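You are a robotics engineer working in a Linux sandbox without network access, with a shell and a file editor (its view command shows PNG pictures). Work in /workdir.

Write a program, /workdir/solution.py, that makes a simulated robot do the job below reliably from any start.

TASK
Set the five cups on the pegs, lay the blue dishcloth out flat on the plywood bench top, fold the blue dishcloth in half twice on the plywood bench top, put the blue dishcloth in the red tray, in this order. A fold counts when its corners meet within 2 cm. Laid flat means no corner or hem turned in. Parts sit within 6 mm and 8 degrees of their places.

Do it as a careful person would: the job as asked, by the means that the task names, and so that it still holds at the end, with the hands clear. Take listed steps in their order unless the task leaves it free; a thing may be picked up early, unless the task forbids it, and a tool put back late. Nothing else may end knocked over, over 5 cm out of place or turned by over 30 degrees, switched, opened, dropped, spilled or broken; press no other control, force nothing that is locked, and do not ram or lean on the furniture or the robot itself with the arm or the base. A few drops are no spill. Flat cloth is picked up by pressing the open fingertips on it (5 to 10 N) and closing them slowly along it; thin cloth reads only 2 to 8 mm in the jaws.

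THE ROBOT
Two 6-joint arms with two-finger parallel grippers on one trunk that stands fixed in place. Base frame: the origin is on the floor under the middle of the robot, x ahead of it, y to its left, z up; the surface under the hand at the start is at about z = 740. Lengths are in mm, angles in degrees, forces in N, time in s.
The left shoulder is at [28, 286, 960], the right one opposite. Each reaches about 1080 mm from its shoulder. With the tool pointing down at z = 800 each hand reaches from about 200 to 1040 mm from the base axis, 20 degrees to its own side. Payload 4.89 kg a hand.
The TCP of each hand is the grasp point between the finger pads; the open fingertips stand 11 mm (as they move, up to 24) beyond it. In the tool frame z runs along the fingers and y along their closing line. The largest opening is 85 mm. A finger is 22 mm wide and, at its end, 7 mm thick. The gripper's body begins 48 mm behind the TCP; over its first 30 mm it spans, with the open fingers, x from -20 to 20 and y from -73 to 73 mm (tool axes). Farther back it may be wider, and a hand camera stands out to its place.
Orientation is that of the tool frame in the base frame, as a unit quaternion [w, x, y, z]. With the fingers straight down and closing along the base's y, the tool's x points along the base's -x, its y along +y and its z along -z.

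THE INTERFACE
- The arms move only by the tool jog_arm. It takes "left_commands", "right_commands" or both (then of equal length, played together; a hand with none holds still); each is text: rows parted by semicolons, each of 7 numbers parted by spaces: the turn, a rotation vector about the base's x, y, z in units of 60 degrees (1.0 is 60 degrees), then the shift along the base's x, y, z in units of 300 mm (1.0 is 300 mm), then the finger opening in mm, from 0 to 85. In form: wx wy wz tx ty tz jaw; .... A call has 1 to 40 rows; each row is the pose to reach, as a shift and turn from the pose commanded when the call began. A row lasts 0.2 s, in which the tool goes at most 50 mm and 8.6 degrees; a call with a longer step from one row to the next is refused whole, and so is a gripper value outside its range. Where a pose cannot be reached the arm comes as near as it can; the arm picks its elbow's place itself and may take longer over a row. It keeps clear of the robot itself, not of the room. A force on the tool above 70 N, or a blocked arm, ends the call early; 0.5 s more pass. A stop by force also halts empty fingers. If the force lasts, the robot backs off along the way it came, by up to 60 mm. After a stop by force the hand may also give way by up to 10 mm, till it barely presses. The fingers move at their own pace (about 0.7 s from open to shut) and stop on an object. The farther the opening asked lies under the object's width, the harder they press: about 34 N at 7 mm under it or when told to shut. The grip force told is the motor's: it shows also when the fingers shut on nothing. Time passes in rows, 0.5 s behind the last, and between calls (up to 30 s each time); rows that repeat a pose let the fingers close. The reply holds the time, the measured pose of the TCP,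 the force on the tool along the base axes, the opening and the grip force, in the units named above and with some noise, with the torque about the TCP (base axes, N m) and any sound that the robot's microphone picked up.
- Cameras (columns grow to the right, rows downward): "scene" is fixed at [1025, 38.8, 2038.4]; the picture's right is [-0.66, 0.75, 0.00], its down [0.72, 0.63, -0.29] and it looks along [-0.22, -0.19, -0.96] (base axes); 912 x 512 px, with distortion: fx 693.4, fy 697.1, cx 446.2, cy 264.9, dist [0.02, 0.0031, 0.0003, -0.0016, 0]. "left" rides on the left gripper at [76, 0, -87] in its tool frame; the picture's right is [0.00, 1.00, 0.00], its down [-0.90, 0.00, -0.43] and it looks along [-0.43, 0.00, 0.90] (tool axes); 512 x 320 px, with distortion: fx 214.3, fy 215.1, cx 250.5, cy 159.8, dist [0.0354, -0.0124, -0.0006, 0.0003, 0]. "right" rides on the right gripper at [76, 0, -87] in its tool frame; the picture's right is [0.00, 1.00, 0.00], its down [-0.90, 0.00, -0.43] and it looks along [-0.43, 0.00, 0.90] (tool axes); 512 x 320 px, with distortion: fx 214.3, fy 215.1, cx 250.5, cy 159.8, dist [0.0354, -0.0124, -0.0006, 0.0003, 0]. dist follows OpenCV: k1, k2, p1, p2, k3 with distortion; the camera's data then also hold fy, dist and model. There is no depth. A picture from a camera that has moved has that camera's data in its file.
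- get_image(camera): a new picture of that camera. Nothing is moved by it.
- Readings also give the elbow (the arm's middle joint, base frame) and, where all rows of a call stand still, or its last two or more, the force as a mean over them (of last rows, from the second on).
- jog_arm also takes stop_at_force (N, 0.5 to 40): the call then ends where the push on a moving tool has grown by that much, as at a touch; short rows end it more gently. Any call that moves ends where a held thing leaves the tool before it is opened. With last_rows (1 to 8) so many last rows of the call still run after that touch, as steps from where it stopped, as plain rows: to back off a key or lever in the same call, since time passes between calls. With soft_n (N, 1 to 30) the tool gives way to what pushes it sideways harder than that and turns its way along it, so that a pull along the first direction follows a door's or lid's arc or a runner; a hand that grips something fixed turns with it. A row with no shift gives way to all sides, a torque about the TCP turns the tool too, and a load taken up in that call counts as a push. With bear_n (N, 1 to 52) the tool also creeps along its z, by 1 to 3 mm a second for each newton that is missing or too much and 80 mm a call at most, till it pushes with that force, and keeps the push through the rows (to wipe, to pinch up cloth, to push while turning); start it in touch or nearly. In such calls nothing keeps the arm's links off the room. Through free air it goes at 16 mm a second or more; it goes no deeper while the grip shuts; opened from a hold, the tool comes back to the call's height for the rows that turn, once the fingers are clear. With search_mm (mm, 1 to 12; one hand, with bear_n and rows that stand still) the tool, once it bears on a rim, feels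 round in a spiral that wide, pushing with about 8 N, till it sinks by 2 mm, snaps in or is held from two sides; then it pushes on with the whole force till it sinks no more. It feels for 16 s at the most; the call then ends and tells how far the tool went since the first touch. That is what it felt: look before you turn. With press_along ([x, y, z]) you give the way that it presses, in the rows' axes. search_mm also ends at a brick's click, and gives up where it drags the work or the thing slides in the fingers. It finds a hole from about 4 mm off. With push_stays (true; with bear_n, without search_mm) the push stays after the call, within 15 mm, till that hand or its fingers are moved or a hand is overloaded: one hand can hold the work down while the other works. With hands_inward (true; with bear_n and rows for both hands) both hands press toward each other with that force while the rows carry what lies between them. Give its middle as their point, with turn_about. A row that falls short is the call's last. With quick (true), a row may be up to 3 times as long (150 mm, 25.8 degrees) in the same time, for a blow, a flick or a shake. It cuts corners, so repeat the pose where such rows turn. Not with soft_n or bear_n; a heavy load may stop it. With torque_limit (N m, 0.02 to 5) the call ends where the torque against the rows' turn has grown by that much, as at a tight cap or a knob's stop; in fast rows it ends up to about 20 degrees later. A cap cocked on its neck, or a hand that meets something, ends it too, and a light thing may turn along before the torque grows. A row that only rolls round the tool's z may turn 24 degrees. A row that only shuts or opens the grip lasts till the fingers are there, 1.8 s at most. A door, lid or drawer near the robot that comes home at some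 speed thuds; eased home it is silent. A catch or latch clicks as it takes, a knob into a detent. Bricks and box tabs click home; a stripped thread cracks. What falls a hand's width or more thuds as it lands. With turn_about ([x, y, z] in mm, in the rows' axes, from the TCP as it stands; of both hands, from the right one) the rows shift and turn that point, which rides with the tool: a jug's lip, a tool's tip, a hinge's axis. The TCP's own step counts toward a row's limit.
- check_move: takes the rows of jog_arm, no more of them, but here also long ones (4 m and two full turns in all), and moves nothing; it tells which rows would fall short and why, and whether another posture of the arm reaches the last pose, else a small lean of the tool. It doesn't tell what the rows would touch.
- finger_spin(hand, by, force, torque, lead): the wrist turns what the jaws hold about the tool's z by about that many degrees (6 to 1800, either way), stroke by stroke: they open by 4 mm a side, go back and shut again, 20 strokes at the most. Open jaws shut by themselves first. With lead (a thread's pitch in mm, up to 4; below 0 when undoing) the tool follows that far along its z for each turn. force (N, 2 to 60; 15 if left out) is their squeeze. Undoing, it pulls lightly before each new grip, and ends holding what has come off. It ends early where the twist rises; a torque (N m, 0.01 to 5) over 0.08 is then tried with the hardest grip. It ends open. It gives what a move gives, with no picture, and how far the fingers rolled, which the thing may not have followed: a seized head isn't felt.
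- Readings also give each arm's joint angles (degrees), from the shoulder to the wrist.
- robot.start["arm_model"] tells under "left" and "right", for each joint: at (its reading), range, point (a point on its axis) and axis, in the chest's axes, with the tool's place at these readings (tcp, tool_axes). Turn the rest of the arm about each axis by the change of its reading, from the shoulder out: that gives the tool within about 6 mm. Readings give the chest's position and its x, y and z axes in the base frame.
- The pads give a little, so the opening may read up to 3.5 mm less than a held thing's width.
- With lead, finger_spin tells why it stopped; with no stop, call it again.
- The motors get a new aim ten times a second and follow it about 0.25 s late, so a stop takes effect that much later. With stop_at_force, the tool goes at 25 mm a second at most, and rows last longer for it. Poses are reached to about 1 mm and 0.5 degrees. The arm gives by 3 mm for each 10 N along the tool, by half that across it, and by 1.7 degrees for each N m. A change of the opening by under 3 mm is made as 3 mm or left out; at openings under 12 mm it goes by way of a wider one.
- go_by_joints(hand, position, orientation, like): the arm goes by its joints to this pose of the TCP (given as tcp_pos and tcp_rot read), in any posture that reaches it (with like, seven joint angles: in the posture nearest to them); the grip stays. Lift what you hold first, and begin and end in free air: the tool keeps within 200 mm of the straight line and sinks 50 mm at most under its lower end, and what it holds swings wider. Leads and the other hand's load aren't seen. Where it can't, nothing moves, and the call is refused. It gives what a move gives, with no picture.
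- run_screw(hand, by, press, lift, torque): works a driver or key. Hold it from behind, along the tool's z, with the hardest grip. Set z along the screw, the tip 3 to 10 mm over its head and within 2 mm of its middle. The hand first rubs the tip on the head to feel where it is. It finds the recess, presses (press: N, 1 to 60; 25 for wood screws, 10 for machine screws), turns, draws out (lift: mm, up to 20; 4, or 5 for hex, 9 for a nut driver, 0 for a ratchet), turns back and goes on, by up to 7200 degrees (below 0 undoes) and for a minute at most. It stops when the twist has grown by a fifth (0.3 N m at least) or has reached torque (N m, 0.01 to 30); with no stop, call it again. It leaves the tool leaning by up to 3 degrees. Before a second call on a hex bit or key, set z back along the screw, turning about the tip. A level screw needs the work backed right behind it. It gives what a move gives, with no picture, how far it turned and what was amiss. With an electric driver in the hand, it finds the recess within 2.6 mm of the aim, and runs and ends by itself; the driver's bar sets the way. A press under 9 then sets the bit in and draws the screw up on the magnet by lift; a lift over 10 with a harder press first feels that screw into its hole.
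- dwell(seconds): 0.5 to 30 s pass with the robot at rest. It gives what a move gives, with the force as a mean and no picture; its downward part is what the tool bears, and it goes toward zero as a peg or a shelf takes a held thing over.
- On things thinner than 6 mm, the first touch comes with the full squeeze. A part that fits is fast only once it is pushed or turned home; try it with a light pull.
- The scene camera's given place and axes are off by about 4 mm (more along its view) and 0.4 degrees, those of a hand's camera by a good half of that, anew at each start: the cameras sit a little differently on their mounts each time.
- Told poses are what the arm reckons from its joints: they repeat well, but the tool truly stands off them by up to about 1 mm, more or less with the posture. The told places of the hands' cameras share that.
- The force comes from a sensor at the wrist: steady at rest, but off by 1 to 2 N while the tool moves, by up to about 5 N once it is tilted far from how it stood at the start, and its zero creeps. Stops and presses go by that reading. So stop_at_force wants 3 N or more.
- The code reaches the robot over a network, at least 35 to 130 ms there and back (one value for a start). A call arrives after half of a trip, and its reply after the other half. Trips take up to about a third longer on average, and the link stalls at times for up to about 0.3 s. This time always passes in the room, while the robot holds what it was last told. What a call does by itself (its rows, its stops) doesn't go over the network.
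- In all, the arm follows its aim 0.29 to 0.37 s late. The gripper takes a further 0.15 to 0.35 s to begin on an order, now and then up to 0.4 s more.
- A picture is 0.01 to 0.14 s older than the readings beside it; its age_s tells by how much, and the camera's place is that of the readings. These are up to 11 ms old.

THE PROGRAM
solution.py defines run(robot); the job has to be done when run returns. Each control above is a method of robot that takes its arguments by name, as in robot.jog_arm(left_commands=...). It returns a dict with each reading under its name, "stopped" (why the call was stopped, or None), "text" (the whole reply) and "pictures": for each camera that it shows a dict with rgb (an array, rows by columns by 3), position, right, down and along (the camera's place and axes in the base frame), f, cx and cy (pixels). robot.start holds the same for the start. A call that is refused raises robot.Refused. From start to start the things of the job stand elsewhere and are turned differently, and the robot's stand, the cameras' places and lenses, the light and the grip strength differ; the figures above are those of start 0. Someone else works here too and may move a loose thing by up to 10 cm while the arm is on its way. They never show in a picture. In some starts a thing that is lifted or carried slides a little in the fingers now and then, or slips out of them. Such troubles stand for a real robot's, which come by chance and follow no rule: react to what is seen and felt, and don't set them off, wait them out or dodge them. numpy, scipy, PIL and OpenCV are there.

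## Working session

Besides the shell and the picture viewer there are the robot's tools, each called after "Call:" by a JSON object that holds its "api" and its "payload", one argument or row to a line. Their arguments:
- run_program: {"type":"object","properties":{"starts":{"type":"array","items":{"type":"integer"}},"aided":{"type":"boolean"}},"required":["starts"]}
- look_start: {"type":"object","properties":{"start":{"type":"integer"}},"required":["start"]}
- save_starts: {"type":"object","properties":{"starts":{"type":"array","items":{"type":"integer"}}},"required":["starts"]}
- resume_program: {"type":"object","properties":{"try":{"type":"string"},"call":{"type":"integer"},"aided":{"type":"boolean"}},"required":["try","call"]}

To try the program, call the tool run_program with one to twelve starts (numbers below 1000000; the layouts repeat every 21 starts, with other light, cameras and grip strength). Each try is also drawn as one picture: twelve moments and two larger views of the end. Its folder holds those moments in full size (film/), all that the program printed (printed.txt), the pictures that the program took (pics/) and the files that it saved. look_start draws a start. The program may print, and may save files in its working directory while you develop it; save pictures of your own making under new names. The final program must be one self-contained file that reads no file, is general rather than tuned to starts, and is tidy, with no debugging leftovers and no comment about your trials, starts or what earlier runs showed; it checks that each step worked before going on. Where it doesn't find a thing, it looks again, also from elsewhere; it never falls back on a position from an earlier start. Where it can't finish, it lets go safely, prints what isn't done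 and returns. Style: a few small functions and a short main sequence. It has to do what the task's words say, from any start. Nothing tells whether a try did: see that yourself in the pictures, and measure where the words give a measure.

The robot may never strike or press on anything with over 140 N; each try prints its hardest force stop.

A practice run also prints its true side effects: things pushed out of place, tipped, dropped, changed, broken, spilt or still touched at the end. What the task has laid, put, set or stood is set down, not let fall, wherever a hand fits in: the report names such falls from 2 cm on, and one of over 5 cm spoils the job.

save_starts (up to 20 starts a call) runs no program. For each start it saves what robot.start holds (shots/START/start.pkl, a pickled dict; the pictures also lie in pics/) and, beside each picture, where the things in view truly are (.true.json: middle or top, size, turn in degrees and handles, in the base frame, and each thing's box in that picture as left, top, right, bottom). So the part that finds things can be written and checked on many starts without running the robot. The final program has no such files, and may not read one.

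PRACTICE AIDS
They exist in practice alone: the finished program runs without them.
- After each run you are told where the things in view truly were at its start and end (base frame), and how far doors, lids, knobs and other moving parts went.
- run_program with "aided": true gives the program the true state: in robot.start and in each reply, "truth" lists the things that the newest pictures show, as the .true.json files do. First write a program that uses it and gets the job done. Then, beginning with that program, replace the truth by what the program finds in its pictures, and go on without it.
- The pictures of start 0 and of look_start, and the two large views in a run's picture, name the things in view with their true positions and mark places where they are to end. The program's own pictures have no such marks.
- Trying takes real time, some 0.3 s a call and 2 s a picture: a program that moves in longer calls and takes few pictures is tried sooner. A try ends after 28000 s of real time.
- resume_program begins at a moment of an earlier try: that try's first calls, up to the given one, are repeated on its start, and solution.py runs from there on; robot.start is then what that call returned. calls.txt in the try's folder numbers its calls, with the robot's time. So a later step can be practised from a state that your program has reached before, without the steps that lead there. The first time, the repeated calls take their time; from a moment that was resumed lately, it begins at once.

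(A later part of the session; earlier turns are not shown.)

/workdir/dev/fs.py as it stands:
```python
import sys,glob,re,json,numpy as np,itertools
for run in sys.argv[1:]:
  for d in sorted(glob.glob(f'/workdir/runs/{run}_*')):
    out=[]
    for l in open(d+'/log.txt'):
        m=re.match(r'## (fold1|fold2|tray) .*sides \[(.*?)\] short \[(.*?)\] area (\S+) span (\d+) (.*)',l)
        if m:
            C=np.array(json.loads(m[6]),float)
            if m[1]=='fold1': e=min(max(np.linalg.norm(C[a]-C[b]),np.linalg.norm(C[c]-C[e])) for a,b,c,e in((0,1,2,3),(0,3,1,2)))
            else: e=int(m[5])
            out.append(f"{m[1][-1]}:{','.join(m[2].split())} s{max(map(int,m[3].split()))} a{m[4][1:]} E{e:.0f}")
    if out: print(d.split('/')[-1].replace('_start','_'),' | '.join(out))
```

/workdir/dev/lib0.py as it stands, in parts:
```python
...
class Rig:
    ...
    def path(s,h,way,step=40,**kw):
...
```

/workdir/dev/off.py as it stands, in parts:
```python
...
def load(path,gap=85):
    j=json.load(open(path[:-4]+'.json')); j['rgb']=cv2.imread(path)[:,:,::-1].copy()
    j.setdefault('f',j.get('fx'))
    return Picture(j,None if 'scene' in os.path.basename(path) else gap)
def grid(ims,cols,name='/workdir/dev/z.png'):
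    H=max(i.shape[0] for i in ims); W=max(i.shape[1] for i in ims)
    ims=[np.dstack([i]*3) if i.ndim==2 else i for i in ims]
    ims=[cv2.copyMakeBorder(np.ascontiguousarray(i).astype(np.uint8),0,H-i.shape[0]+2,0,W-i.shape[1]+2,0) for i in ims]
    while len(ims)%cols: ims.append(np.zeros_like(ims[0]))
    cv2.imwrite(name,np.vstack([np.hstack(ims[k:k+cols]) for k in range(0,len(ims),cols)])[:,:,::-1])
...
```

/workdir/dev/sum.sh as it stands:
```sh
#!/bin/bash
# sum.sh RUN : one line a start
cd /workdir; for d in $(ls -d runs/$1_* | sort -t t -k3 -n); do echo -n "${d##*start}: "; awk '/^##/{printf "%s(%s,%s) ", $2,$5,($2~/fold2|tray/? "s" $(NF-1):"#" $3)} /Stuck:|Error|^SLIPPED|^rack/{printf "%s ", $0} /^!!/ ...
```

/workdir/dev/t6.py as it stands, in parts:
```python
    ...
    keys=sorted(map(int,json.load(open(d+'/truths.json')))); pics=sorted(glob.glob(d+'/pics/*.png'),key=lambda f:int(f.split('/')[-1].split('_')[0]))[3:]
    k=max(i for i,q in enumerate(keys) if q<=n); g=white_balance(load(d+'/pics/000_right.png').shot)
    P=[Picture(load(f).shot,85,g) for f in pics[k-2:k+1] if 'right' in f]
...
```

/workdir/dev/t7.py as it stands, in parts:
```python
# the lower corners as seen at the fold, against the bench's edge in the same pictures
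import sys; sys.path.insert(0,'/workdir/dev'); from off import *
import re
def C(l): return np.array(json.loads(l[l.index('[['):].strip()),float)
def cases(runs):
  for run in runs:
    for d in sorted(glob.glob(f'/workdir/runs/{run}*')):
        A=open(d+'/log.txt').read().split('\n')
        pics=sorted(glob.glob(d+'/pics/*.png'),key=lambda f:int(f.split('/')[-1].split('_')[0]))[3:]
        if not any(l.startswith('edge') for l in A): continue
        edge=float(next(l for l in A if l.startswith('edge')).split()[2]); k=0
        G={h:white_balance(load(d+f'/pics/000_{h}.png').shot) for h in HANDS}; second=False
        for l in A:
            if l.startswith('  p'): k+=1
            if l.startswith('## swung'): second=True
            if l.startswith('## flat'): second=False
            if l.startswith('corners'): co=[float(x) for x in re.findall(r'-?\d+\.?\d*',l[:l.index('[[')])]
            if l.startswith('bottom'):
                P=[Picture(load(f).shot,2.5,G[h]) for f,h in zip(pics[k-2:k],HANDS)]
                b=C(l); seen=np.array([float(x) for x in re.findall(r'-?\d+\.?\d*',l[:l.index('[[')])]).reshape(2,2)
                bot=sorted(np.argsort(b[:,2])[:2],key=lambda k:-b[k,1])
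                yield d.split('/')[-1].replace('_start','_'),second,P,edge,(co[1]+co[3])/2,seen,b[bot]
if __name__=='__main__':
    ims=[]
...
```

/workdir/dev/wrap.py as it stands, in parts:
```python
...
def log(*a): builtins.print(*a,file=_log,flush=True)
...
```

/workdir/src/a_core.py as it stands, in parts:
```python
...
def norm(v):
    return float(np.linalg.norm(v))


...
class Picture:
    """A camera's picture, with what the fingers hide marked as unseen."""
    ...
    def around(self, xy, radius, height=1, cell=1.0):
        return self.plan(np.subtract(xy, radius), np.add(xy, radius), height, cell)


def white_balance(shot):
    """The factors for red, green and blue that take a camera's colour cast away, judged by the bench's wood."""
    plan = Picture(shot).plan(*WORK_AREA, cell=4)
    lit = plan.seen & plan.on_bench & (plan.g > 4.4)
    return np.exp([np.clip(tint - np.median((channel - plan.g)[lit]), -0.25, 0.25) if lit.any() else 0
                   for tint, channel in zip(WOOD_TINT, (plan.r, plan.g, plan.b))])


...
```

Call:
{"api": "run_program", "payload": {
  "starts": [105,106,107,108,109,110,111,112,113,114,115,116],
  "aided": true
}}

```text
start 105: the program ran to its end; ended at 4718 s after 2088 calls; force stops 0; side effects: none; picture: runs/052_start105/film.png
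truly, at the start (base frame, mm): cup drainer middle [729.0, -135.0, 761.0], turned -89.0 degrees; green dosing cup middle [644.0, 54.0, 760.0], turned 39.0 degrees; green dosing cup middle [629.0, -21.0, 760.0], turned 103.0 degrees; green dosing cup middle [772.0, -428.0, 760.0], turned -113.0 degrees; green dosing cup middle [648.0, -202.0, 760.0], turned -86.0 degrees; green dosing cup middle [651.0, -364.0, 760.0], turned 156.0 degrees; blue dishcloth middle [942.0, -350.0, 757.0], its own corners [[910.0, -305.0, 741.0], [880.0, -431.0, 754.0], [956.0, -463.0, 741.0], [1032.0, -296.0, 741.0]], 32% lying open; plywood bench top top [888.0, -336.0, 740.0], turned -90.0 degrees; cloth tray top [896.0, -95.0, 744.0], turned -90.0 degrees; white squeeze bottle middle [748.0, 90.0, 778.0], turned -82.0 degrees; purple tip cap middle [663.0, 187.0, 748.0], turned -180.0 degrees; pink nozzle middle [728.0, 177.0, 757.0], turned -180.0 degrees; purple squeeze bottle middle [838.0, 90.0, 778.0], turned -101.0 degrees; black tip cap middle [663.0, 242.0, 748.0], turned -180.0 degrees; white nozzle middle [728.0, 239.0, 757.0], turned 180.0 degrees; white tip cap middle [663.0, 297.0, 748.0], turned -180.0 degrees
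truly, at the end (base frame, mm): cup drainer middle [729.0, -136.0, 761.0], turned -89.0 degrees; green dosing cup middle [728.0, -26.0, 772.0], turned 40.0 degrees; green dosing cup middle [729.0, -83.0, 772.0], turned 164.0 degrees; green dosing cup middle [733.0, -246.0, 772.0], turned -112.0 degrees; green dosing cup middle [730.0, -137.0, 772.0], turned -7.0 degrees; green dosing cup middle [731.0, -191.0, 772.0], turned 157.0 degrees; blue dishcloth middle [890.0, -102.0, 749.0], its own corners [[818.0, -175.0, 752.0], [817.0, -168.0, 750.0], [825.0, -170.0, 760.0], [821.0, -173.0, 755.0]], 27% lying open; plywood bench top top [888.0, -336.0, 740.0], turned -90.0 degrees; cloth tray top [896.0, -95.0, 744.0], turned -90.0 degrees; black tip cap middle [663.0, 242.0, 748.0], turned -180.0 degrees; purple tip cap middle [663.0, 187.0, 748.0], turned -180.0 degrees; white tip cap middle [663.0, 297.0, 748.0], turned -180.0 degrees; pink tip cap middle [663.0, 352.0, 748.0], turned -180.0 degrees; white nozzle middle [728.0, 239.0, 757.0], turned 180.0 degrees; pink nozzle middle [728.0, 177.0, 757.0], turned -180.0 degrees; black nozzle middle [728.0, 301.0, 757.0], turned 180.0 degrees
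Done.

start 106: the program ran to its end; ended at 627 s after 300 calls; force stops 0; side effects: none; picture: runs/052_start106/film.png
truly, at the start (base frame, mm): cup drainer middle [732.0, -141.0, 761.0], turned -91.0 degrees; green dosing cup middle [632.0, -237.0, 760.0], turned 62.0 degrees; green dosing cup middle [636.0, 16.0, 760.0], turned -167.0 degrees; green dosing cup middle [619.0, -165.0, 760.0], turned -178.0 degrees; green dosing cup middle [692.0, -405.0, 760.0], turned -137.0 degrees; green dosing cup middle [652.0, -94.0, 760.0], turned 81.0 degrees; blue dishcloth middle [908.0, -356.0, 760.0], its own corners [[879.0, -285.0, 741.0], [855.0, -410.0, 754.0], [875.0, -400.0, 772.0], [1010.0, -342.0, 741.0]], 24% lying open; plywood bench top top [888.0, -336.0, 740.0], turned -90.0 degrees; cloth tray top [896.0, -95.0, 744.0], turned -90.0 degrees; purple tip cap middle [663.0, 187.0, 748.0], turned -180.0 degrees; white squeeze bottle middle [748.0, 90.0, 778.0], turned -82.0 degrees; pink nozzle middle [728.0, 177.0, 757.0], turned -180.0 degrees; black tip cap middle [663.0, 242.0, 748.0], turned -180.0 degrees; white nozzle middle [728.0, 239.0, 757.0], turned 180.0 degrees; white tip cap middle [663.0, 297.0, 748.0], turned -180.0 degrees; purple squeeze bottle middle [838.0, 90.0, 778.0], turned -101.0 degrees
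truly, at the end (base frame, mm): cup drainer middle [732.0, -141.0, 761.0], turned -91.0 degrees; green dosing cup middle [732.0, -196.0, 772.0], turned 103.0 degrees; green dosing cup middle [734.0, -31.0, 772.0], turned -117.0 degrees; green dosing cup middle [733.0, -140.0, 772.0], turned -178.0 degrees; green dosing cup middle [732.0, -251.0, 772.0], turned -137.0 degrees; green dosing cup middle [733.0, -86.0, 772.0], turned 156.0 degrees; blue dishcloth middle [894.0, -94.0, 748.0], its own corners [[821.0, -165.0, 748.0], [823.0, -166.0, 747.0], [821.0, -161.0, 752.0], [819.0, -159.0, 751.0]], 27% lying open; plywood bench top top [888.0, -336.0, 740.0], turned -90.0 degrees; cloth tray top [896.0, -95.0, 744.0], turned -90.0 degrees; black tip cap middle [663.0, 242.0, 748.0], turned -180.0 degrees; purple tip cap middle [663.0, 187.0, 748.0], turned -180.0 degrees; white tip cap middle [663.0, 297.0, 748.0], turned -180.0 degrees; pink tip cap middle [663.0, 352.0, 748.0], turned -180.0 degrees; white nozzle middle [728.0, 239.0, 757.0], turned 180.0 degrees; pink nozzle middle [728.0, 177.0, 757.0], turned -180.0 degrees; black nozzle middle [728.0, 301.0, 757.0], turned 180.0 degrees
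Done.

start 107: the program ran to its end; ended at 2348 s after 1045 calls; force stops 0; side effects: none; picture: runs/052_start107/film.png
truly, at the start (base frame, mm): cup drainer middle [714.0, -146.0, 761.0], turned -88.0 degrees; green dosing cup middle [676.0, 117.0, 760.0], turned 152.0 degrees; green dosing cup middle [634.0, -15.0, 760.0], turned 141.0 degrees; green dosing cup middle [642.0, -132.0, 760.0], turned 175.0 degrees; green dosing cup middle [637.0, -238.0, 760.0], turned -93.0 degrees; green dosing cup middle [705.0, -387.0, 760.0], turned -1.0 degrees; blue dishcloth middle [950.0, -340.0, 756.0], its own corners [[910.0, -286.0, 741.0], [892.0, -412.0, 763.0], [962.0, -446.0, 741.0], [1015.0, -217.0, 741.0]], 34% lying open; plywood bench top top [888.0, -336.0, 740.0], turned -90.0 degrees; cloth tray top [896.0, -95.0, 744.0], turned -90.0 degrees; white squeeze bottle middle [748.0, 90.0, 778.0], turned -82.0 degrees; purple tip cap middle [663.0, 187.0, 748.0], turned -180.0 degrees; pink nozzle middle [728.0, 177.0, 757.0], turned -180.0 degrees; black tip cap middle [663.0, 242.0, 748.0], turned -180.0 degrees; purple squeeze bottle middle [838.0, 90.0, 778.0], turned -101.0 degrees; white nozzle middle [728.0, 239.0, 757.0], turned 180.0 degrees; white tip cap middle [663.0, 297.0, 748.0], turned -180.0 degrees
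truly, at the end (base frame, mm): cup drainer middle [714.0, -210.0, 761.0], turned -88.0 degrees; green dosing cup middle [713.0, -101.0, 772.0], turned -159.0 degrees; green dosing cup middle [714.0, -154.0, 772.0], turned 139.0 degrees; green dosing cup middle [716.0, -212.0, 772.0], turned -96.0 degrees; green dosing cup middle [716.0, -267.0, 772.0], turned -14.0 degrees; green dosing cup middle [718.0, -319.0, 772.0], turned -1.0 degrees; blue dishcloth middle [893.0, -94.0, 749.0], its own corners [[817.0, -160.0, 750.0], [832.0, -142.0, 745.0], [823.0, -163.0, 754.0], [818.0, -160.0, 752.0]], 27% lying open; plywood bench top top [888.0, -336.0, 740.0], turned -90.0 degrees; cloth tray top [896.0, -95.0, 744.0], turned -90.0 degrees; black tip cap middle [663.0, 242.0, 748.0], turned -180.0 degrees; purple tip cap middle [663.0, 187.0, 748.0], turned -180.0 degrees; white tip cap middle [663.0, 297.0, 748.0], turned -180.0 degrees; pink tip cap middle [663.0, 352.0, 748.0], turned -180.0 degrees; white nozzle middle [728.0, 239.0, 757.0], turned 180.0 degrees; pink nozzle middle [728.0, 177.0, 757.0], turned -180.0 degrees; black nozzle middle [728.0, 301.0, 757.0], turned 180.0 degrees
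Done.

start 108: the program ran to its end; ended at 1205 s after 536 calls; force stops 0; side effects: none; picture: runs/052_start108/film.png
truly, at the start (base frame, mm): cup drainer middle [716.0, -174.0, 761.0], turned -89.0 degrees; green dosing cup middle [618.0, -107.0, 760.0], turned -83.0 degrees; green dosing cup middle [643.0, -15.0, 760.0], turned -84.0 degrees; green dosing cup middle [643.0, -192.0, 760.0], turned 169.0 degrees; green dosing cup middle [690.0, -500.0, 760.0], turned -122.0 degrees; green dosing cup middle [615.0, -288.0, 760.0], turned -71.0 degrees; blue dishcloth middle [902.0, -394.0, 757.0], its own corners [[843.0, -327.0, 741.0], [847.0, -463.0, 755.0], [915.0, -522.0, 741.0], [990.0, -342.0, 741.0]], 32% lying open; plywood bench top top [888.0, -386.0, 740.0], turned -90.0 degrees; cloth tray top [896.0, -145.0, 744.0], turned -90.0 degrees; white squeeze bottle middle [748.0, 40.0, 778.0], turned -82.0 degrees; purple tip cap middle [663.0, 137.0, 748.0], turned -180.0 degrees; pink nozzle middle [728.0, 127.0, 757.0], turned -180.0 degrees; black tip cap middle [663.0, 192.0, 748.0], turned -180.0 degrees; white nozzle middle [728.0, 189.0, 757.0], turned 180.0 degrees; purple squeeze bottle middle [838.0, 40.0, 778.0], turned -101.0 degrees; white tip cap middle [663.0, 247.0, 748.0], turned -180.0 degrees
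truly, at the end (base frame, mm): cup drainer middle [716.0, -175.0, 761.0], turned -89.0 degrees; green dosing cup middle [715.0, -123.0, 772.0], turned 38.0 degrees; green dosing cup middle [714.0, -68.0, 772.0], turned 55.0 degrees; green dosing cup middle [717.0, -176.0, 772.0], turned -110.0 degrees; green dosing cup middle [718.0, -285.0, 772.0], turned -123.0 degrees; green dosing cup middle [718.0, -230.0, 772.0], turned -32.0 degrees; blue dishcloth middle [896.0, -145.0, 748.0], its own corners [[828.0, -219.0, 747.0], [825.0, -216.0, 747.0], [821.0, -212.0, 753.0], [825.0, -212.0, 755.0]], 27% lying open; plywood bench top top [888.0, -386.0, 740.0], turned -90.0 degrees; cloth tray top [896.0, -145.0, 744.0], turned -90.0 degrees; white tip cap middle [663.0, 247.0, 748.0], turned -180.0 degrees; black tip cap middle [663.0, 192.0, 748.0], turned -180.0 degrees; pink tip cap middle [663.0, 302.0, 748.0], turned -180.0 degrees; purple tip cap middle [663.0, 137.0, 748.0], turned -180.0 degrees; black nozzle middle [728.0, 251.0, 757.0], turned 180.0 degrees; white nozzle middle [728.0, 189.0, 757.0], turned 180.0 degrees; purple nozzle middle [728.0, 313.0, 757.0], turned -180.0 degrees
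Done.

start 109: the program ran to its end; ended at 769 s after 329 calls; force stops 0; side effects: none; picture: runs/052_start109/film.png
truly, at the start (base frame, mm): cup drainer middle [718.0, -105.0, 761.0], turned -90.0 degrees; green dosing cup middle [689.0, 96.0, 760.0], turned 87.0 degrees; green dosing cup middle [638.0, -95.0, 760.0], turned -94.0 degrees; green dosing cup middle [619.0, -10.0, 760.0], turned 152.0 degrees; green dosing cup middle [650.0, -184.0, 760.0], turned -176.0 degrees; green dosing cup middle [648.0, -367.0, 760.0], turned 86.0 degrees; blue dishcloth middle [888.0, -305.0, 758.0], its own corners [[865.0, -251.0, 741.0], [817.0, -388.0, 742.0], [846.0, -371.0, 742.0], [994.0, -278.0, 741.0]], 29% lying open; plywood bench top top [888.0, -336.0, 740.0], turned -90.0 degrees; cloth tray top [896.0, -95.0, 744.0], turned -90.0 degrees; white squeeze bottle middle [748.0, 90.0, 778.0], turned -82.0 degrees; purple tip cap middle [663.0, 187.0, 748.0], turned -180.0 degrees; pink nozzle middle [728.0, 177.0, 757.0], turned -180.0 degrees; black tip cap middle [663.0, 242.0, 748.0], turned -180.0 degrees; white nozzle middle [728.0, 239.0, 757.0], turned 180.0 degrees; purple squeeze bottle middle [838.0, 90.0, 778.0], turned -101.0 degrees; white tip cap middle [663.0, 297.0, 748.0], turned -180.0 degrees
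truly, at the end (base frame, mm): cup drainer middle [719.0, -107.0, 761.0], turned -90.0 degrees; green dosing cup middle [720.0, -1.0, 772.0], turned -154.0 degrees; green dosing cup middle [720.0, -110.0, 772.0], turned 15.0 degrees; green dosing cup middle [721.0, -55.0, 772.0], turned -88.0 degrees; green dosing cup middle [720.0, -165.0, 772.0], turned -85.0 degrees; green dosing cup middle [720.0, -218.0, 772.0], turned 86.0 degrees; blue dishcloth middle [892.0, -91.0, 748.0], its own corners [[818.0, -158.0, 754.0], [820.0, -153.0, 755.0], [823.0, -164.0, 749.0], [817.0, -159.0, 747.0]], 27% lying open; plywood bench top top [888.0, -336.0, 740.0], turned -90.0 degrees; cloth tray top [896.0, -95.0, 744.0], turned -90.0 degrees; black tip cap middle [663.0, 242.0, 748.0], turned -180.0 degrees; purple tip cap middle [663.0, 187.0, 748.0], turned -180.0 degrees; white tip cap middle [663.0, 297.0, 748.0], turned -180.0 degrees; pink tip cap middle [663.0, 352.0, 748.0], turned -180.0 degrees; white nozzle middle [728.0, 239.0, 757.0], turned 180.0 degrees; pink nozzle middle [728.0, 177.0, 757.0], turned -180.0 degrees; black nozzle middle [728.0, 301.0, 757.0], turned 180.0 degrees
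Done.

start 110: the program ran to its end; ended at 1517 s after 653 calls; force stops 0; side effects: none; picture: runs/052_start110/film.png
truly, at the start (base frame, mm): cup drainer middle [716.0, -350.0, 761.0], turned 94.0 degrees; green dosing cup middle [731.0, -52.0, 760.0], turned -77.0 degrees; green dosing cup middle [718.0, 22.0, 760.0], turned -125.0 degrees; green dosing cup middle [627.0, -28.0, 760.0], turned 130.0 degrees; green dosing cup middle [651.0, -103.0, 760.0], turned -119.0 degrees; green dosing cup middle [630.0, -339.0, 760.0], turned 140.0 degrees; blue dishcloth middle [878.0, -332.0, 761.0], its own corners [[833.0, -263.0, 741.0], [816.0, -376.0, 762.0], [839.0, -397.0, 763.0], [975.0, -305.0, 741.0]], 26% lying open; plywood bench top top [888.0, -336.0, 740.0], turned -90.0 degrees; cloth tray top [896.0, -95.0, 744.0], turned -90.0 degrees; purple tip cap middle [663.0, 187.0, 748.0], turned -180.0 degrees; white squeeze bottle middle [748.0, 90.0, 778.0], turned -82.0 degrees; black tip cap middle [663.0, 242.0, 748.0], turned -180.0 degrees; pink nozzle middle [728.0, 177.0, 757.0], turned -180.0 degrees; white nozzle middle [728.0, 239.0, 757.0], turned 180.0 degrees; white tip cap middle [663.0, 297.0, 748.0], turned -180.0 degrees; purple squeeze bottle middle [838.0, 90.0, 778.0], turned -101.0 degrees
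truly, at the end (base frame, mm): cup drainer middle [715.0, -349.0, 761.0], turned 94.0 degrees; green dosing cup middle [710.0, -294.0, 772.0], turned 3.0 degrees; green dosing cup middle [722.0, -459.0, 772.0], turned -97.0 degrees; green dosing cup middle [706.0, -240.0, 772.0], turned 131.0 degrees; green dosing cup middle [714.0, -350.0, 772.0], turned -119.0 degrees; green dosing cup middle [718.0, -403.0, 772.0], turned -151.0 degrees; blue dishcloth middle [895.0, -90.0, 748.0], its own corners [[820.0, -155.0, 753.0], [822.0, -154.0, 745.0], [825.0, -161.0, 757.0], [822.0, -160.0, 755.0]], 27% lying open; plywood bench top top [888.0, -336.0, 740.0], turned -90.0 degrees; cloth tray top [896.0, -95.0, 744.0], turned -90.0 degrees; black tip cap middle [663.0, 242.0, 748.0], turned -180.0 degrees; purple tip cap middle [663.0, 187.0, 748.0], turned -180.0 degrees; white tip cap middle [663.0, 297.0, 748.0], turned -180.0 degrees; white nozzle middle [728.0, 239.0, 757.0], turned 180.0 degrees; pink nozzle middle [728.0, 177.0, 757.0], turned -180.0 degrees; black nozzle middle [728.0, 301.0, 757.0], turned 180.0 degrees; white squeeze bottle middle [748.0, 90.0, 778.0], turned -82.0 degrees
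Done.

start 111: the program ran to its end; ended at 880 s after 403 calls; force stops 0; side effects: none; picture: runs/052_start111/film.png
truly, at the start (base frame, mm): cup drainer middle [730.0, -128.0, 761.0], turned -86.0 degrees; green dosing cup middle [645.0, 11.0, 760.0], turned 175.0 degrees; green dosing cup middle [619.0, -70.0, 760.0], turned 177.0 degrees; green dosing cup middle [611.0, -367.0, 760.0], turned -148.0 degrees; green dosing cup middle [614.0, -153.0, 760.0], turned 132.0 degrees; green dosing cup middle [643.0, -289.0, 760.0], turned -144.0 degrees; blue dishcloth middle [845.0, -321.0, 760.0], its own corners [[820.0, -253.0, 741.0], [790.0, -352.0, 750.0], [810.0, -328.0, 780.0], [963.0, -328.0, 741.0]], 26% lying open; plywood bench top top [888.0, -336.0, 740.0], turned -90.0 degrees; cloth tray top [896.0, -95.0, 744.0], turned -90.0 degrees; white squeeze bottle middle [748.0, 90.0, 778.0], turned -82.0 degrees; purple tip cap middle [663.0, 187.0, 748.0], turned -180.0 degrees; pink nozzle middle [728.0, 177.0, 757.0], turned -180.0 degrees; black tip cap middle [663.0, 242.0, 748.0], turned -180.0 degrees; purple squeeze bottle middle [838.0, 90.0, 778.0], turned -101.0 degrees; white nozzle middle [728.0, 239.0, 757.0], turned 180.0 degrees; white tip cap middle [663.0, 297.0, 748.0], turned -180.0 degrees
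truly, at the end (base frame, mm): cup drainer middle [730.0, -128.0, 761.0], turned -86.0 degrees; green dosing cup middle [723.0, -18.0, 772.0], turned -36.0 degrees; green dosing cup middle [727.0, -74.0, 772.0], turned -143.0 degrees; green dosing cup middle [740.0, -238.0, 772.0], turned -149.0 degrees; green dosing cup middle [731.0, -128.0, 772.0], turned 133.0 degrees; green dosing cup middle [736.0, -183.0, 772.0], turned -124.0 degrees; blue dishcloth middle [894.0, -94.0, 748.0], its own corners [[821.0, -163.0, 753.0], [818.0, -159.0, 748.0], [824.0, -166.0, 745.0], [824.0, -160.0, 756.0]], 27% lying open; plywood bench top top [888.0, -336.0, 740.0], turned -90.0 degrees; cloth tray top [896.0, -95.0, 744.0], turned -90.0 degrees; black tip cap middle [663.0, 242.0, 748.0], turned -180.0 degrees; purple tip cap middle [663.0, 187.0, 748.0], turned -180.0 degrees; white tip cap middle [663.0, 297.0, 748.0], turned -180.0 degrees; pink tip cap middle [663.0, 352.0, 748.0], turned -180.0 degrees; white nozzle middle [728.0, 239.0, 757.0], turned 180.0 degrees; pink nozzle middle [728.0, 177.0, 757.0], turned -180.0 degrees; black nozzle middle [728.0, 301.0, 757.0], turned 180.0 degrees
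Done.

start 112: the program ran to its end; ended at 741 s after 337 calls; force stops 0; side effects: none; picture: runs/052_start112/film.png
truly, at the start (base frame, mm): cup drainer middle [722.0, -207.0, 761.0], turned -86.0 degrees; green dosing cup middle [667.0, -17.0, 760.0], turned 26.0 degrees; green dosing cup middle [627.0, -104.0, 760.0], turned 141.0 degrees; green dosing cup middle [629.0, -192.0, 760.0], turned -34.0 degrees; green dosing cup middle [729.0, -397.0, 760.0], turned 175.0 degrees; green dosing cup middle [617.0, -379.0, 760.0], turned 130.0 degrees; blue dishcloth middle [851.0, -465.0, 760.0], its own corners [[811.0, -389.0, 741.0], [801.0, -515.0, 752.0], [816.0, -528.0, 756.0], [949.0, -445.0, 741.0]], 28% lying open; plywood bench top top [888.0, -437.0, 740.0], turned -90.0 degrees; cloth tray top [896.0, -195.0, 744.0], turned -90.0 degrees; purple tip cap middle [663.0, 87.0, 748.0], turned 180.0 degrees; black tip cap middle [663.0, 142.0, 748.0], turned 180.0 degrees; white squeeze bottle middle [748.0, -10.0, 778.0], turned -82.0 degrees; pink nozzle middle [728.0, 77.0, 757.0], turned 180.0 degrees; white tip cap middle [663.0, 197.0, 748.0], turned 180.0 degrees; white nozzle middle [728.0, 139.0, 757.0], turned 180.0 degrees; black nozzle middle [728.0, 201.0, 757.0], turned 180.0 degrees
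truly, at the end (base frame, mm): cup drainer middle [722.0, -206.0, 761.0], turned -86.0 degrees; green dosing cup middle [713.0, -95.0, 772.0], turned 55.0 degrees; green dosing cup middle [717.0, -150.0, 772.0], turned -160.0 degrees; green dosing cup middle [721.0, -206.0, 772.0], turned 37.0 degrees; green dosing cup middle [729.0, -314.0, 772.0], turned -36.0 degrees; green dosing cup middle [725.0, -260.0, 772.0], turned 130.0 degrees; blue dishcloth middle [889.0, -204.0, 748.0], its own corners [[827.0, -276.0, 756.0], [816.0, -268.0, 749.0], [817.0, -272.0, 750.0], [820.0, -277.0, 752.0]], 27% lying open; plywood bench top top [888.0, -437.0, 740.0], turned -90.0 degrees; cloth tray top [896.0, -195.0, 744.0], turned -90.0 degrees; pink tip cap middle [663.0, 252.0, 748.0], turned 180.0 degrees; white tip cap middle [663.0, 197.0, 748.0], turned 180.0 degrees; black tip cap middle [663.0, 142.0, 748.0], turned 180.0 degrees; purple tip cap middle [663.0, 87.0, 748.0], turned 180.0 degrees; black nozzle middle [728.0, 201.0, 757.0], turned 180.0 degrees; purple nozzle middle [728.0, 263.0, 757.0], turned 180.0 degrees; white nozzle middle [728.0, 139.0, 757.0], turned 180.0 degrees
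Done.

start 113: the program ran to its end; ended at 1021 s after 487 calls; force stops 0; side effects: none; picture: runs/052_start113/film.png
truly, at the start (base frame, mm): cup drainer middle [726.0, -123.0, 761.0], turned -92.0 degrees; green dosing cup middle [625.0, 111.0, 760.0], turned 136.0 degrees; green dosing cup middle [634.0, -73.0, 760.0], turned 176.0 degrees; green dosing cup middle [626.0, -328.0, 760.0], turned -110.0 degrees; green dosing cup middle [688.0, -403.0, 760.0], turned 103.0 degrees; green dosing cup middle [649.0, 14.0, 760.0], turned -111.0 degrees; blue dishcloth middle [841.0, -367.0, 761.0], its own corners [[804.0, -311.0, 741.0], [785.0, -432.0, 763.0], [799.0, -430.0, 777.0], [941.0, -324.0, 741.0]], 27% lying open; plywood bench top top [888.0, -336.0, 740.0], turned -90.0 degrees; cloth tray top [896.0, -95.0, 744.0], turned -90.0 degrees; purple tip cap middle [663.0, 187.0, 748.0], turned -180.0 degrees; white squeeze bottle middle [748.0, 90.0, 778.0], turned -82.0 degrees; black tip cap middle [663.0, 242.0, 748.0], turned -180.0 degrees; pink nozzle middle [728.0, 177.0, 757.0], turned -180.0 degrees; white nozzle middle [728.0, 239.0, 757.0], turned 180.0 degrees; white tip cap middle [663.0, 297.0, 748.0], turned -180.0 degrees; purple squeeze bottle middle [838.0, 90.0, 778.0], turned -101.0 degrees
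truly, at the end (base frame, mm): cup drainer middle [726.0, -123.0, 761.0], turned -92.0 degrees; green dosing cup middle [731.0, -12.0, 772.0], turned 134.0 degrees; green dosing cup middle [728.0, -124.0, 772.0], turned -124.0 degrees; green dosing cup middle [727.0, -177.0, 772.0], turned -109.0 degrees; green dosing cup middle [725.0, -234.0, 772.0], turned 103.0 degrees; green dosing cup middle [730.0, -70.0, 772.0], turned 29.0 degrees; blue dishcloth middle [890.0, -103.0, 749.0], its own corners [[817.0, -171.0, 746.0], [823.0, -177.0, 747.0], [824.0, -177.0, 750.0], [817.0, -166.0, 745.0]], 27% lying open; plywood bench top top [888.0, -336.0, 740.0], turned -90.0 degrees; cloth tray top [896.0, -95.0, 744.0], turned -90.0 degrees; black tip cap middle [663.0, 242.0, 748.0], turned -180.0 degrees; purple tip cap middle [663.0, 187.0, 748.0], turned -180.0 degrees; white tip cap middle [663.0, 297.0, 748.0], turned -180.0 degrees; pink tip cap middle [663.0, 352.0, 748.0], turned -180.0 degrees; white nozzle middle [728.0, 239.0, 757.0], turned 180.0 degrees; pink nozzle middle [728.0, 177.0, 757.0], turned -180.0 degrees; black nozzle middle [728.0, 301.0, 757.0], turned 180.0 degrees
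Done.

start 114: the program ran to its end; ended at 2006 s after 836 calls; force stops 0; side effects: none; picture: runs/052_start114/film.png
truly, at the start (base frame, mm): cup drainer middle [724.0, -110.0, 761.0], turned -84.0 degrees; green dosing cup middle [672.0, 99.0, 760.0], turned 24.0 degrees; green dosing cup middle [628.0, -147.0, 760.0], turned -166.0 degrees; green dosing cup middle [623.0, -215.0, 760.0], turned 166.0 degrees; green dosing cup middle [705.0, -452.0, 760.0], turned -85.0 degrees; green dosing cup middle [658.0, -326.0, 760.0], turned -159.0 degrees; blue dishcloth middle [904.0, -316.0, 759.0], its own corners [[858.0, -259.0, 741.0], [827.0, -387.0, 750.0], [909.0, -411.0, 741.0], [985.0, -247.0, 741.0]], 32% lying open; plywood bench top top [888.0, -336.0, 740.0], turned -90.0 degrees; cloth tray top [896.0, -95.0, 744.0], turned -90.0 degrees; white squeeze bottle middle [748.0, 90.0, 778.0], turned -82.0 degrees; purple tip cap middle [663.0, 187.0, 748.0], turned -180.0 degrees; pink nozzle middle [728.0, 177.0, 757.0], turned -180.0 degrees; black tip cap middle [663.0, 242.0, 748.0], turned -180.0 degrees; white nozzle middle [728.0, 239.0, 757.0], turned 180.0 degrees; purple squeeze bottle middle [838.0, 90.0, 778.0], turned -101.0 degrees; white tip cap middle [663.0, 297.0, 748.0], turned -180.0 degrees
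truly, at the end (base frame, mm): cup drainer middle [724.0, -110.0, 761.0], turned -84.0 degrees; green dosing cup middle [710.0, -2.0, 772.0], turned 83.0 degrees; green dosing cup middle [716.0, -55.0, 772.0], turned -116.0 degrees; green dosing cup middle [722.0, -110.0, 772.0], turned -155.0 degrees; green dosing cup middle [736.0, -220.0, 772.0], turned -84.0 degrees; green dosing cup middle [729.0, -165.0, 772.0], turned -158.0 degrees; blue dishcloth middle [890.0, -93.0, 748.0], its own corners [[818.0, -162.0, 746.0], [821.0, -157.0, 756.0], [815.0, -160.0, 756.0], [817.0, -163.0, 748.0]], 26% lying open; plywood bench top top [888.0, -336.0, 740.0], turned -90.0 degrees; cloth tray top [896.0, -95.0, 744.0], turned -90.0 degrees; black tip cap middle [663.0, 242.0, 748.0], turned -180.0 degrees; purple tip cap middle [663.0, 187.0, 748.0], turned -180.0 degrees; white tip cap middle [663.0, 297.0, 748.0], turned -180.0 degrees; pink tip cap middle [663.0, 352.0, 748.0], turned -180.0 degrees; white nozzle middle [728.0, 239.0, 757.0], turned 180.0 degrees; pink nozzle middle [728.0, 177.0, 757.0], turned -180.0 degrees; black nozzle middle [728.0, 301.0, 757.0], turned 180.0 degrees
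Done.

start 115: the program ran to its end; ended at 1686 s after 740 calls; force stops 0; side effects: none; picture: runs/052_start115/film.png
truly, at the start (base frame, mm): cup drainer middle [729.0, -74.0, 761.0], turned -90.0 degrees; green dosing cup middle [650.0, 83.0, 760.0], turned -109.0 degrees; green dosing cup middle [644.0, -39.0, 760.0], turned 168.0 degrees; green dosing cup middle [626.0, -246.0, 760.0], turned 164.0 degrees; green dosing cup middle [633.0, -117.0, 760.0], turned -5.0 degrees; green dosing cup middle [763.0, -376.0, 760.0], turned 152.0 degrees; blue dishcloth middle [848.0, -311.0, 759.0], its own corners [[803.0, -262.0, 741.0], [789.0, -399.0, 747.0], [863.0, -383.0, 744.0], [925.0, -237.0, 741.0]], 30% lying open; plywood bench top top [888.0, -286.0, 740.0], turned -90.0 degrees; cloth tray top [896.0, -45.0, 744.0], turned -90.0 degrees; white squeeze bottle middle [748.0, 140.0, 778.0], turned -82.0 degrees; purple tip cap middle [663.0, 237.0, 748.0], turned -180.0 degrees; pink nozzle middle [728.0, 227.0, 757.0], turned -180.0 degrees; black tip cap middle [663.0, 292.0, 748.0], turned -180.0 degrees; purple squeeze bottle middle [838.0, 140.0, 778.0], turned -101.0 degrees; white nozzle middle [728.0, 289.0, 757.0], turned 180.0 degrees; white tip cap middle [663.0, 347.0, 748.0], turned -180.0 degrees
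truly, at the end (base frame, mm): cup drainer middle [729.0, -74.0, 761.0], turned -90.0 degrees; green dosing cup middle [732.0, -184.0, 772.0], turned -48.0 degrees; green dosing cup middle [732.0, 37.0, 772.0], turned 166.0 degrees; green dosing cup middle [732.0, -73.0, 772.0], turned 166.0 degrees; green dosing cup middle [732.0, -18.0, 772.0], turned 54.0 degrees; green dosing cup middle [732.0, -128.0, 772.0], turned -136.0 degrees; blue dishcloth middle [896.0, -39.0, 748.0], its own corners [[819.0, -101.0, 751.0], [822.0, -106.0, 757.0], [824.0, -108.0, 758.0], [820.0, -101.0, 745.0]], 26% lying open; plywood bench top top [888.0, -286.0, 740.0], turned -90.0 degrees; cloth tray top [896.0, -45.0, 744.0], turned -90.0 degrees; purple tip cap middle [663.0, 237.0, 748.0], turned -180.0 degrees; black tip cap middle [663.0, 292.0, 748.0], turned -180.0 degrees; white tip cap middle [663.0, 347.0, 748.0], turned -180.0 degrees; pink nozzle middle [728.0, 227.0, 757.0], turned -180.0 degrees; white nozzle middle [728.0, 289.0, 757.0], turned 180.0 degrees; pink tip cap middle [663.0, 402.0, 748.0], turned -180.0 degrees; white squeeze bottle middle [748.0, 140.0, 778.0], turned -82.0 degrees
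Done.

start 116: the program ran to its end; ended at 1645 s after 663 calls; force stops 0; side effects: none; picture: runs/052_start116/film.png
truly, at the start (base frame, mm): cup drainer middle [723.0, -130.0, 761.0], turned -90.0 degrees; green dosing cup middle [637.0, -48.0, 760.0], turned 104.0 degrees; green dosing cup middle [650.0, -347.0, 760.0], turned 88.0 degrees; green dosing cup middle [669.0, 100.0, 760.0], turned -167.0 degrees; green dosing cup middle [646.0, -171.0, 760.0], turned 178.0 degrees; green dosing cup middle [731.0, -373.0, 760.0], turned 113.0 degrees; blue dishcloth middle [908.0, -380.0, 761.0], its own corners [[873.0, -304.0, 741.0], [842.0, -419.0, 761.0], [870.0, -431.0, 767.0], [1010.0, -368.0, 741.0]], 24% lying open; plywood bench top top [888.0, -336.0, 740.0], turned -90.0 degrees; cloth tray top [896.0, -95.0, 744.0], turned -90.0 degrees; white squeeze bottle middle [748.0, 90.0, 778.0], turned -82.0 degrees; purple tip cap middle [663.0, 187.0, 748.0], turned -180.0 degrees; pink nozzle middle [728.0, 177.0, 757.0], turned -180.0 degrees; black tip cap middle [663.0, 242.0, 748.0], turned -180.0 degrees; white nozzle middle [728.0, 239.0, 757.0], turned 180.0 degrees; white tip cap middle [663.0, 297.0, 748.0], turned -180.0 degrees; purple squeeze bottle middle [838.0, 90.0, 778.0], turned -101.0 degrees
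truly, at the end (base frame, mm): cup drainer middle [723.0, -130.0, 761.0], turned -90.0 degrees; green dosing cup middle [725.0, -78.0, 772.0], turned 168.0 degrees; green dosing cup middle [725.0, -186.0, 772.0], turned 148.0 degrees; green dosing cup middle [725.0, -21.0, 772.0], turned -128.0 degrees; green dosing cup middle [725.0, -133.0, 772.0], turned -104.0 degrees; green dosing cup middle [725.0, -239.0, 772.0], turned 112.0 degrees; blue dishcloth middle [890.0, -98.0, 750.0], its own corners [[821.0, -179.0, 751.0], [818.0, -160.0, 750.0], [829.0, -171.0, 756.0], [824.0, -172.0, 754.0]], 26% lying open; plywood bench top top [888.0, -336.0, 740.0], turned -90.0 degrees; cloth tray top [896.0, -95.0, 744.0], turned -90.0 degrees; black tip cap middle [663.0, 242.0, 748.0], turned -180.0 degrees; purple tip cap middle [663.0, 187.0, 748.0], turned -180.0 degrees; white tip cap middle [663.0, 297.0, 748.0], turned -180.0 degrees; pink tip cap middle [663.0, 352.0, 748.0], turned -180.0 degrees; white nozzle middle [728.0, 239.0, 757.0], turned 180.0 degrees; pink nozzle middle [728.0, 177.0, 757.0], turned -180.0 degrees; black nozzle middle [728.0, 301.0, 757.0], turned 180.0 degrees
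Done.
```

```bash
cd /workdir; python3 dev/fs.py 052 | cut -c1-330; dev/sum.sh 052 | sed 's/([0-9.]*,#[0-9]*)//g' | cut -c1-700; python3 dev/f3.py 052
```

```text
052_105 1:289,140,296,141 s5 a.49 E24 | 2:157,147,164,146 s7 a.28 E23 | 1:292,144,293,144 s4 a.51 E11 | 2:153,144,142,149 s8 a.26 E20 | 1:291,142,292,145 s6 a.51 E18 | 2:143,148,149,143 s7 a.26 E19 | 1:290,143,293,145 s3 a.50 E10 | 2:144,140,143,145 s2 a.25 E13 | y:149,142,146,148 s4 a.26 E12
052_106 1:297,143,294,143 s4 a.51 E6 | 2:153,154,148,146 s5 a.27 E12 | y:155,152,150,147 s4 a.28 E9
052_107 1:296,145,297,144 s6 a.52 E27 | 1:296,142,299,143 s4 a.52 E28 | 2:150,149,150,149 s4 a.27 E15 | y:153,148,152,150 s3 a.27 E24
052_108 1:294,146,297,139 s2 a.52 E5 | 2:156,157,147,148 s6 a.28 E14 | y:155,158,150,148 s3 a.28 E11
052_109 1:291,143,294,140 s3 a.50 E6 | 2:149,152,142,144 s6 a.26 E18 | y:151,152,145,145 s5 a.27 E12
052_110 1:291,142,297,145 s1 a.51 E19 | 2:153,152,148,147 s5 a.27 E17 | y:156,148,149,151 s3 a.28 E14
052_111 1:295,144,293,145 s2 a.51 E10 | 2:150,148,150,148 s2 a.27 E15 | y:152,153,148,149 s3 a.27 E12
052_112 1:295,143,295,146 s3 a.51 E8 | 2:148,144,148,148 s3 a.26 E13 | y:150,148,150,148 s3 a.27 E15
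052_113 1:291,143,295,145 s5 a.51 E15 | 2:151,143,144,149 s3 a.26 E13 | y:153,148,147,148 s5 a.27 E13
052_114 1:289,145,292,143 s4 a.50 E12 | 2:158,146,142,144 s8 a.26 E26 | 1:294,141,294,147 s6 a.51 E15 | 2:148,147,143,143 s3 a.26 E13 | y:146,149,147,147 s4 a.26 E11
052_115 1:298,145,298,138 s8 a.52 E21 | 1:291,145,299,149 s3 a.52 E12 | 2:156,150,149,151 s5 a.28 E16 | y:155,152,154,153 s4 a.28 E15
052_116 1:288,137,293,144 s6 a.50 E17 | 2:147,148,146,146 s6 a.26 E17 | y:150,149,149,145 s5 a.27 E19
105: near near left left face face left left brush face brush flat fold1 swung fold2(0.29,s23) near near left left face brush flat fold1 swung fold2(0.26,s20) near near near face brush face brush left left face face left left brush face brush face brush left left face face left left face SLIPPED smooth 1418 0.6 1.6 fetch near near near near fetch near left face brush flat fold1 swung fold2(0.26,s19) near near left left left face brush flat fold1 swung fold2(0.26,s13) tray(0.27,s12) t=4717
106: near face brush flat fold1 swung fold2(0.27,s12) tray(0.27,s9) t=626
107: rack [ 714.  -210.5   91.4] [ 0.  68.6] near left left brush flat fold1 near near left left SLIPPED draw_over_edge 377 0.5 3.2 left left SLIPPED draw_over_edge 429 0.7 2.8 fetch near fetch fetch near fetch near fetch near near left left left brush left brush left face brush flat fold1 swung fold2(0.27,s15) tray(0.27,s24) rack [ 714.6 -142.2   91.4] [ -0.5 -68.3] t=2348
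108: left near near near near SLIPPED draw_over_edge 233 4.8 0.0 left face face brush left brush flat fold1 swung fold2(0.27,s14) tray(0.27,s11) t=1205
109: near near near left left brush flat fold1 swung fold2(0.27,s18) tray(0.27,s12) t=769
110: rack [ 714.9 -348.7   94.1] [  0.  207.8] near near near near near near fetch fetch fetch left left left left brush flat fold1 swung fold2(0.26,s17) tray(0.27,s14) rack [ 716.  -141.    94.1] [  -1.1 -207.7] t=1517
111: near left left left brush left brush flat fold1 swung fold2(0.26,s15) tray(0.27,s12) t=879
112: rack [ 721.  -206.2   94.4] [ 0. 22.] near near left brush flat fold1 swung fold2(0.26,s13) tray(0.27,s15) rack [ 721.3 -184.8   94.3] [ -0.3 -21.4] t=741
113: near near left face face brush flat fold1 swung fold2(0.26,s13) tray(0.27,s13) t=1021
114: near left left left brush left left brush flat fold1 swung fold2(0.27,s26) near left near left left SLIPPED draw_over_edge 446 0.0 3.6 near fetch left left face brush left brush face brush flat fold1 swung fold2(0.26,s13) tray(0.26,s11) t=2006
115: near left left left brush flat fold1 near near near left left left left brush left SLIPPED draw_over_edge 508 0.3 2.7 left left left left brush flat fold1 swung fold2(0.26,s16) tray(0.26,s15) t=1685
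116: near left left left left left SLIPPED draw_over_edge 204 0.8 2.7 fetch left near left left left left SLIPPED draw_over_edge 369 0.0 3.1 fetch near near near left left brush flat fold1 swung fold2(0.26,s17) tray(0.26,s19) t=1645
052_105 bite (  9,  7) oz ( -7,-11) nip ( -2, -7, 13) ( -4,  3, 18) | seen ( -4, -4) held ( 14, -7, 28) (  9,  2, 36) end ( 16, -4, 17) (  5, -2, 20)
052_105 bite (  9,  7) oz (-11,-12) nip ( -2, -4, 19) ( -5,  0, 20) | seen ( -3, -5) held ( 10, -5, 17) ( 12,  5, 24) end ( 10, -2,  3) (  9,  2,  6)
052_105 bite ( 10,  8) oz (  7, -1) nip (  2,  0,  1) (  2,  1,  9) | seen ( -3, -5) held ( 15,  3, 24) ( 17,  0, 22) end ( 11,  4,  6) ( 13, -2, 13)
052_105 bite ( 11,  7) oz (  0,  0) nip (  1,  1,  8) (  2, -3,  8) | seen ( -3, -5) held ( 11,  0, 22) ( 16,  0, 18) end (  5,  1,  9) (  9,  0,  0)
052_106 bite ( 10,  8) oz ( -4, -9) nip (  0, -2, 13) ( -4,  0, 17) | seen ( -0, -1) held (  1,  1, 25) (  4,  2, 25) end ( -3,  5,  2) (  2, -1,  1)
052_107 bite (  7,  8) oz (  2, 12) nip (  0,  1,  5) (  7,  7, -9) | seen ( -0, -1) held (  5, -2, 22) ( 16, 11, 16) end ( -2,  0, 12) ( 22, 10, 13)
052_107 bite (  8,  4) oz (-10, 14) nip ( -2, -4, 19) (  4,  6,-12) | seen ( -1, -1) held (  0, -6, 24) ( 18, 10, 13) end ( -3, -2,  7) ( 23, 12, 10)
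052_108 bite (  7,  7) oz ( -3, -8) nip (  0, -2, 11) ( -2, -1, 15) | seen ( -3,  1) held (  5, -3, 24) (  5,  0, 21) end (  2,  2,  4) (  0, -3,  2)
052_109 bite ( 10, 10) oz (  3,  5) nip (  1,  0,  5) (  1,  0,  3) | seen (  0, -4) held (  6,  1, 18) ( 12,  1, 21) end (  2,  3,  1) (  5, -2,  2)
052_111 bite (  6,  8) oz (-15,  1) nip (-12,  2, 23) (  2, -1,  7) | seen ( -1, -6) held (  3, -4, 25) ( 16, -2, 13) end (  2, -2,  5) (  9, -3,  2)
052_112 bite (  7,  6) oz ( -5,-14) nip ( -1, -1, 12) ( -2, -1, 21) | seen ( -2, -2) held (  9, -2, 19) ( 14, -1, 17) end (  4, -1,  4) (  8, -2,  1)
052_113 bite (  7,  7) oz (-13,  1) nip ( -6,  1, 21) (  1,  2,  5) | seen ( -4, -5) held (  7,  0, 24) ( 13,  0, 22) end (  2,  3,  2) ( 12, -2,  9)
052_114 bite (  5, 10) oz (-13, -1) nip ( -3, -6, 18) (  0,  2,  9) | seen ( -4, -1) held ( 11,  1, 17) (  8,  3, 13) end ( 11,  5,  2) (  3, -2,  0)
052_114 bite (  7,  9) oz ( -3,  1) nip ( -1, -1, 11) (  0,  0,  6) | seen ( -4,  0) held ( 15,  4, 17) (  9,  4, 13) end ( 14,  6,  0) ( -1,  3,  0)
052_115 bite (  7,  6) oz ( -7, 17) nip (  0, -3, 14) ( -1, -6, -8) | seen ( -2, -5) held (  5,-12, 12) ( 18, -3, 27) end (  0, -9, -3) ( 16, -6, 13)
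052_115 bite (  6,  6) oz (-12,-11) nip ( -7, -1, 21) (  3, -3, 17) | seen ( -2, -4) held (  3, -6, 16) ( 15, -1, 22) end ( -2, -2,  1) (  7, -2,  9)
052_116 bite (  7,  5) oz ( -6, 12) nip ( -2, -5, 14) (  0, -5, -5) | seen ( -2, -3) held (  3, -5, 21) ( 15,  0, 22) end (  3, -2, 11) ( 15, -1,  8)
```

```bash
cd /workdir; cat > dev/t8.py <<'E'
# the overhanging corners as seen before the first fold's nip
import sys; sys.path.insert(0,'/workdir/dev'); from off import *
import re
def C(l): return np.array(json.loads(l[l.index('[['):].strip()),float)
def cases(runs):
  for run in runs:
    for d in sorted(glob.glob(f'/workdir/runs/{run}*')):
        A=open(d+'/log.txt').read().split('\n')
        pics=sorted(glob.glob(d+'/pics/*.png'),key=lambda f:int(f.split('/')[-1].split('_')[0]))[3:]
        if not any(l.startswith('edge') for l in A): continue
        _,es,edge=next(l for l in A if l.startswith('edge')).split(); edge=float(edge); k=0
        G=white_balance(load(d+f'/pics/000_right.png').shot); stage=''
        for l in A:
            if l.startswith('  p'): k+=1
            if l.startswith('## '): stage=l.split()[1]
            if l.startswith('corners'): co=np.array([float(x) for x in re.findall(r'-?\d+\.?\d*',l[:l.index('[[')])]); o=C(l); F=pics[k-2:k]
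            if l.startswith('nipped') and stage in('flat','face'):
                n=C(l)
                for s in (0,1):
                    P=Picture(load(F[s]).shot,85,G); P.eye[0]+=edge-float(es)
                    q=co[2*s:2*s+2]; i=np.linalg.norm(o[:,:2]-q,axis=1).argmin()
                    yield d.split('/')[-1].replace('_start','_'),stage,s,P,q,edge,o[i],n[i]-o[i],float(l.split()[1+s])
if __name__=='__main__':
    ims=[]
    for name,stage,s,P,q,edge,o,dn,gap in cases(sys.argv[1:]):
        inward=(dn[0]+dn[1]*(1 if s else -1))/1.414
        if inward<5.5 and o[2]<12: continue
        pl=P.around(q,30,1,0.33); im=pl.rgb.copy(); i=(o[:2]-pl.low)/pl.cell; cv2.circle(im,(int(i[1]),int(i[0])),2,(255,0,0),-1); im=up(im)
        cv2.putText(im,f'{name} z{o[2]:.0f}',(3,14),0,0.5,(255,255,255),1); cv2.putText(im,f'in{inward:.0f} dz{dn[2]:.0f} g{gap}',(3,175),0,0.5,(0,255,0) if inward<5.5 else (255,80,80),1); ims.append((inward,im))
    grid([i for _,i in sorted(ims,key=lambda a:-a[0])],8)
E
python3 dev/t8.py 047 048 049 051 052
```

```text
(no output)
```

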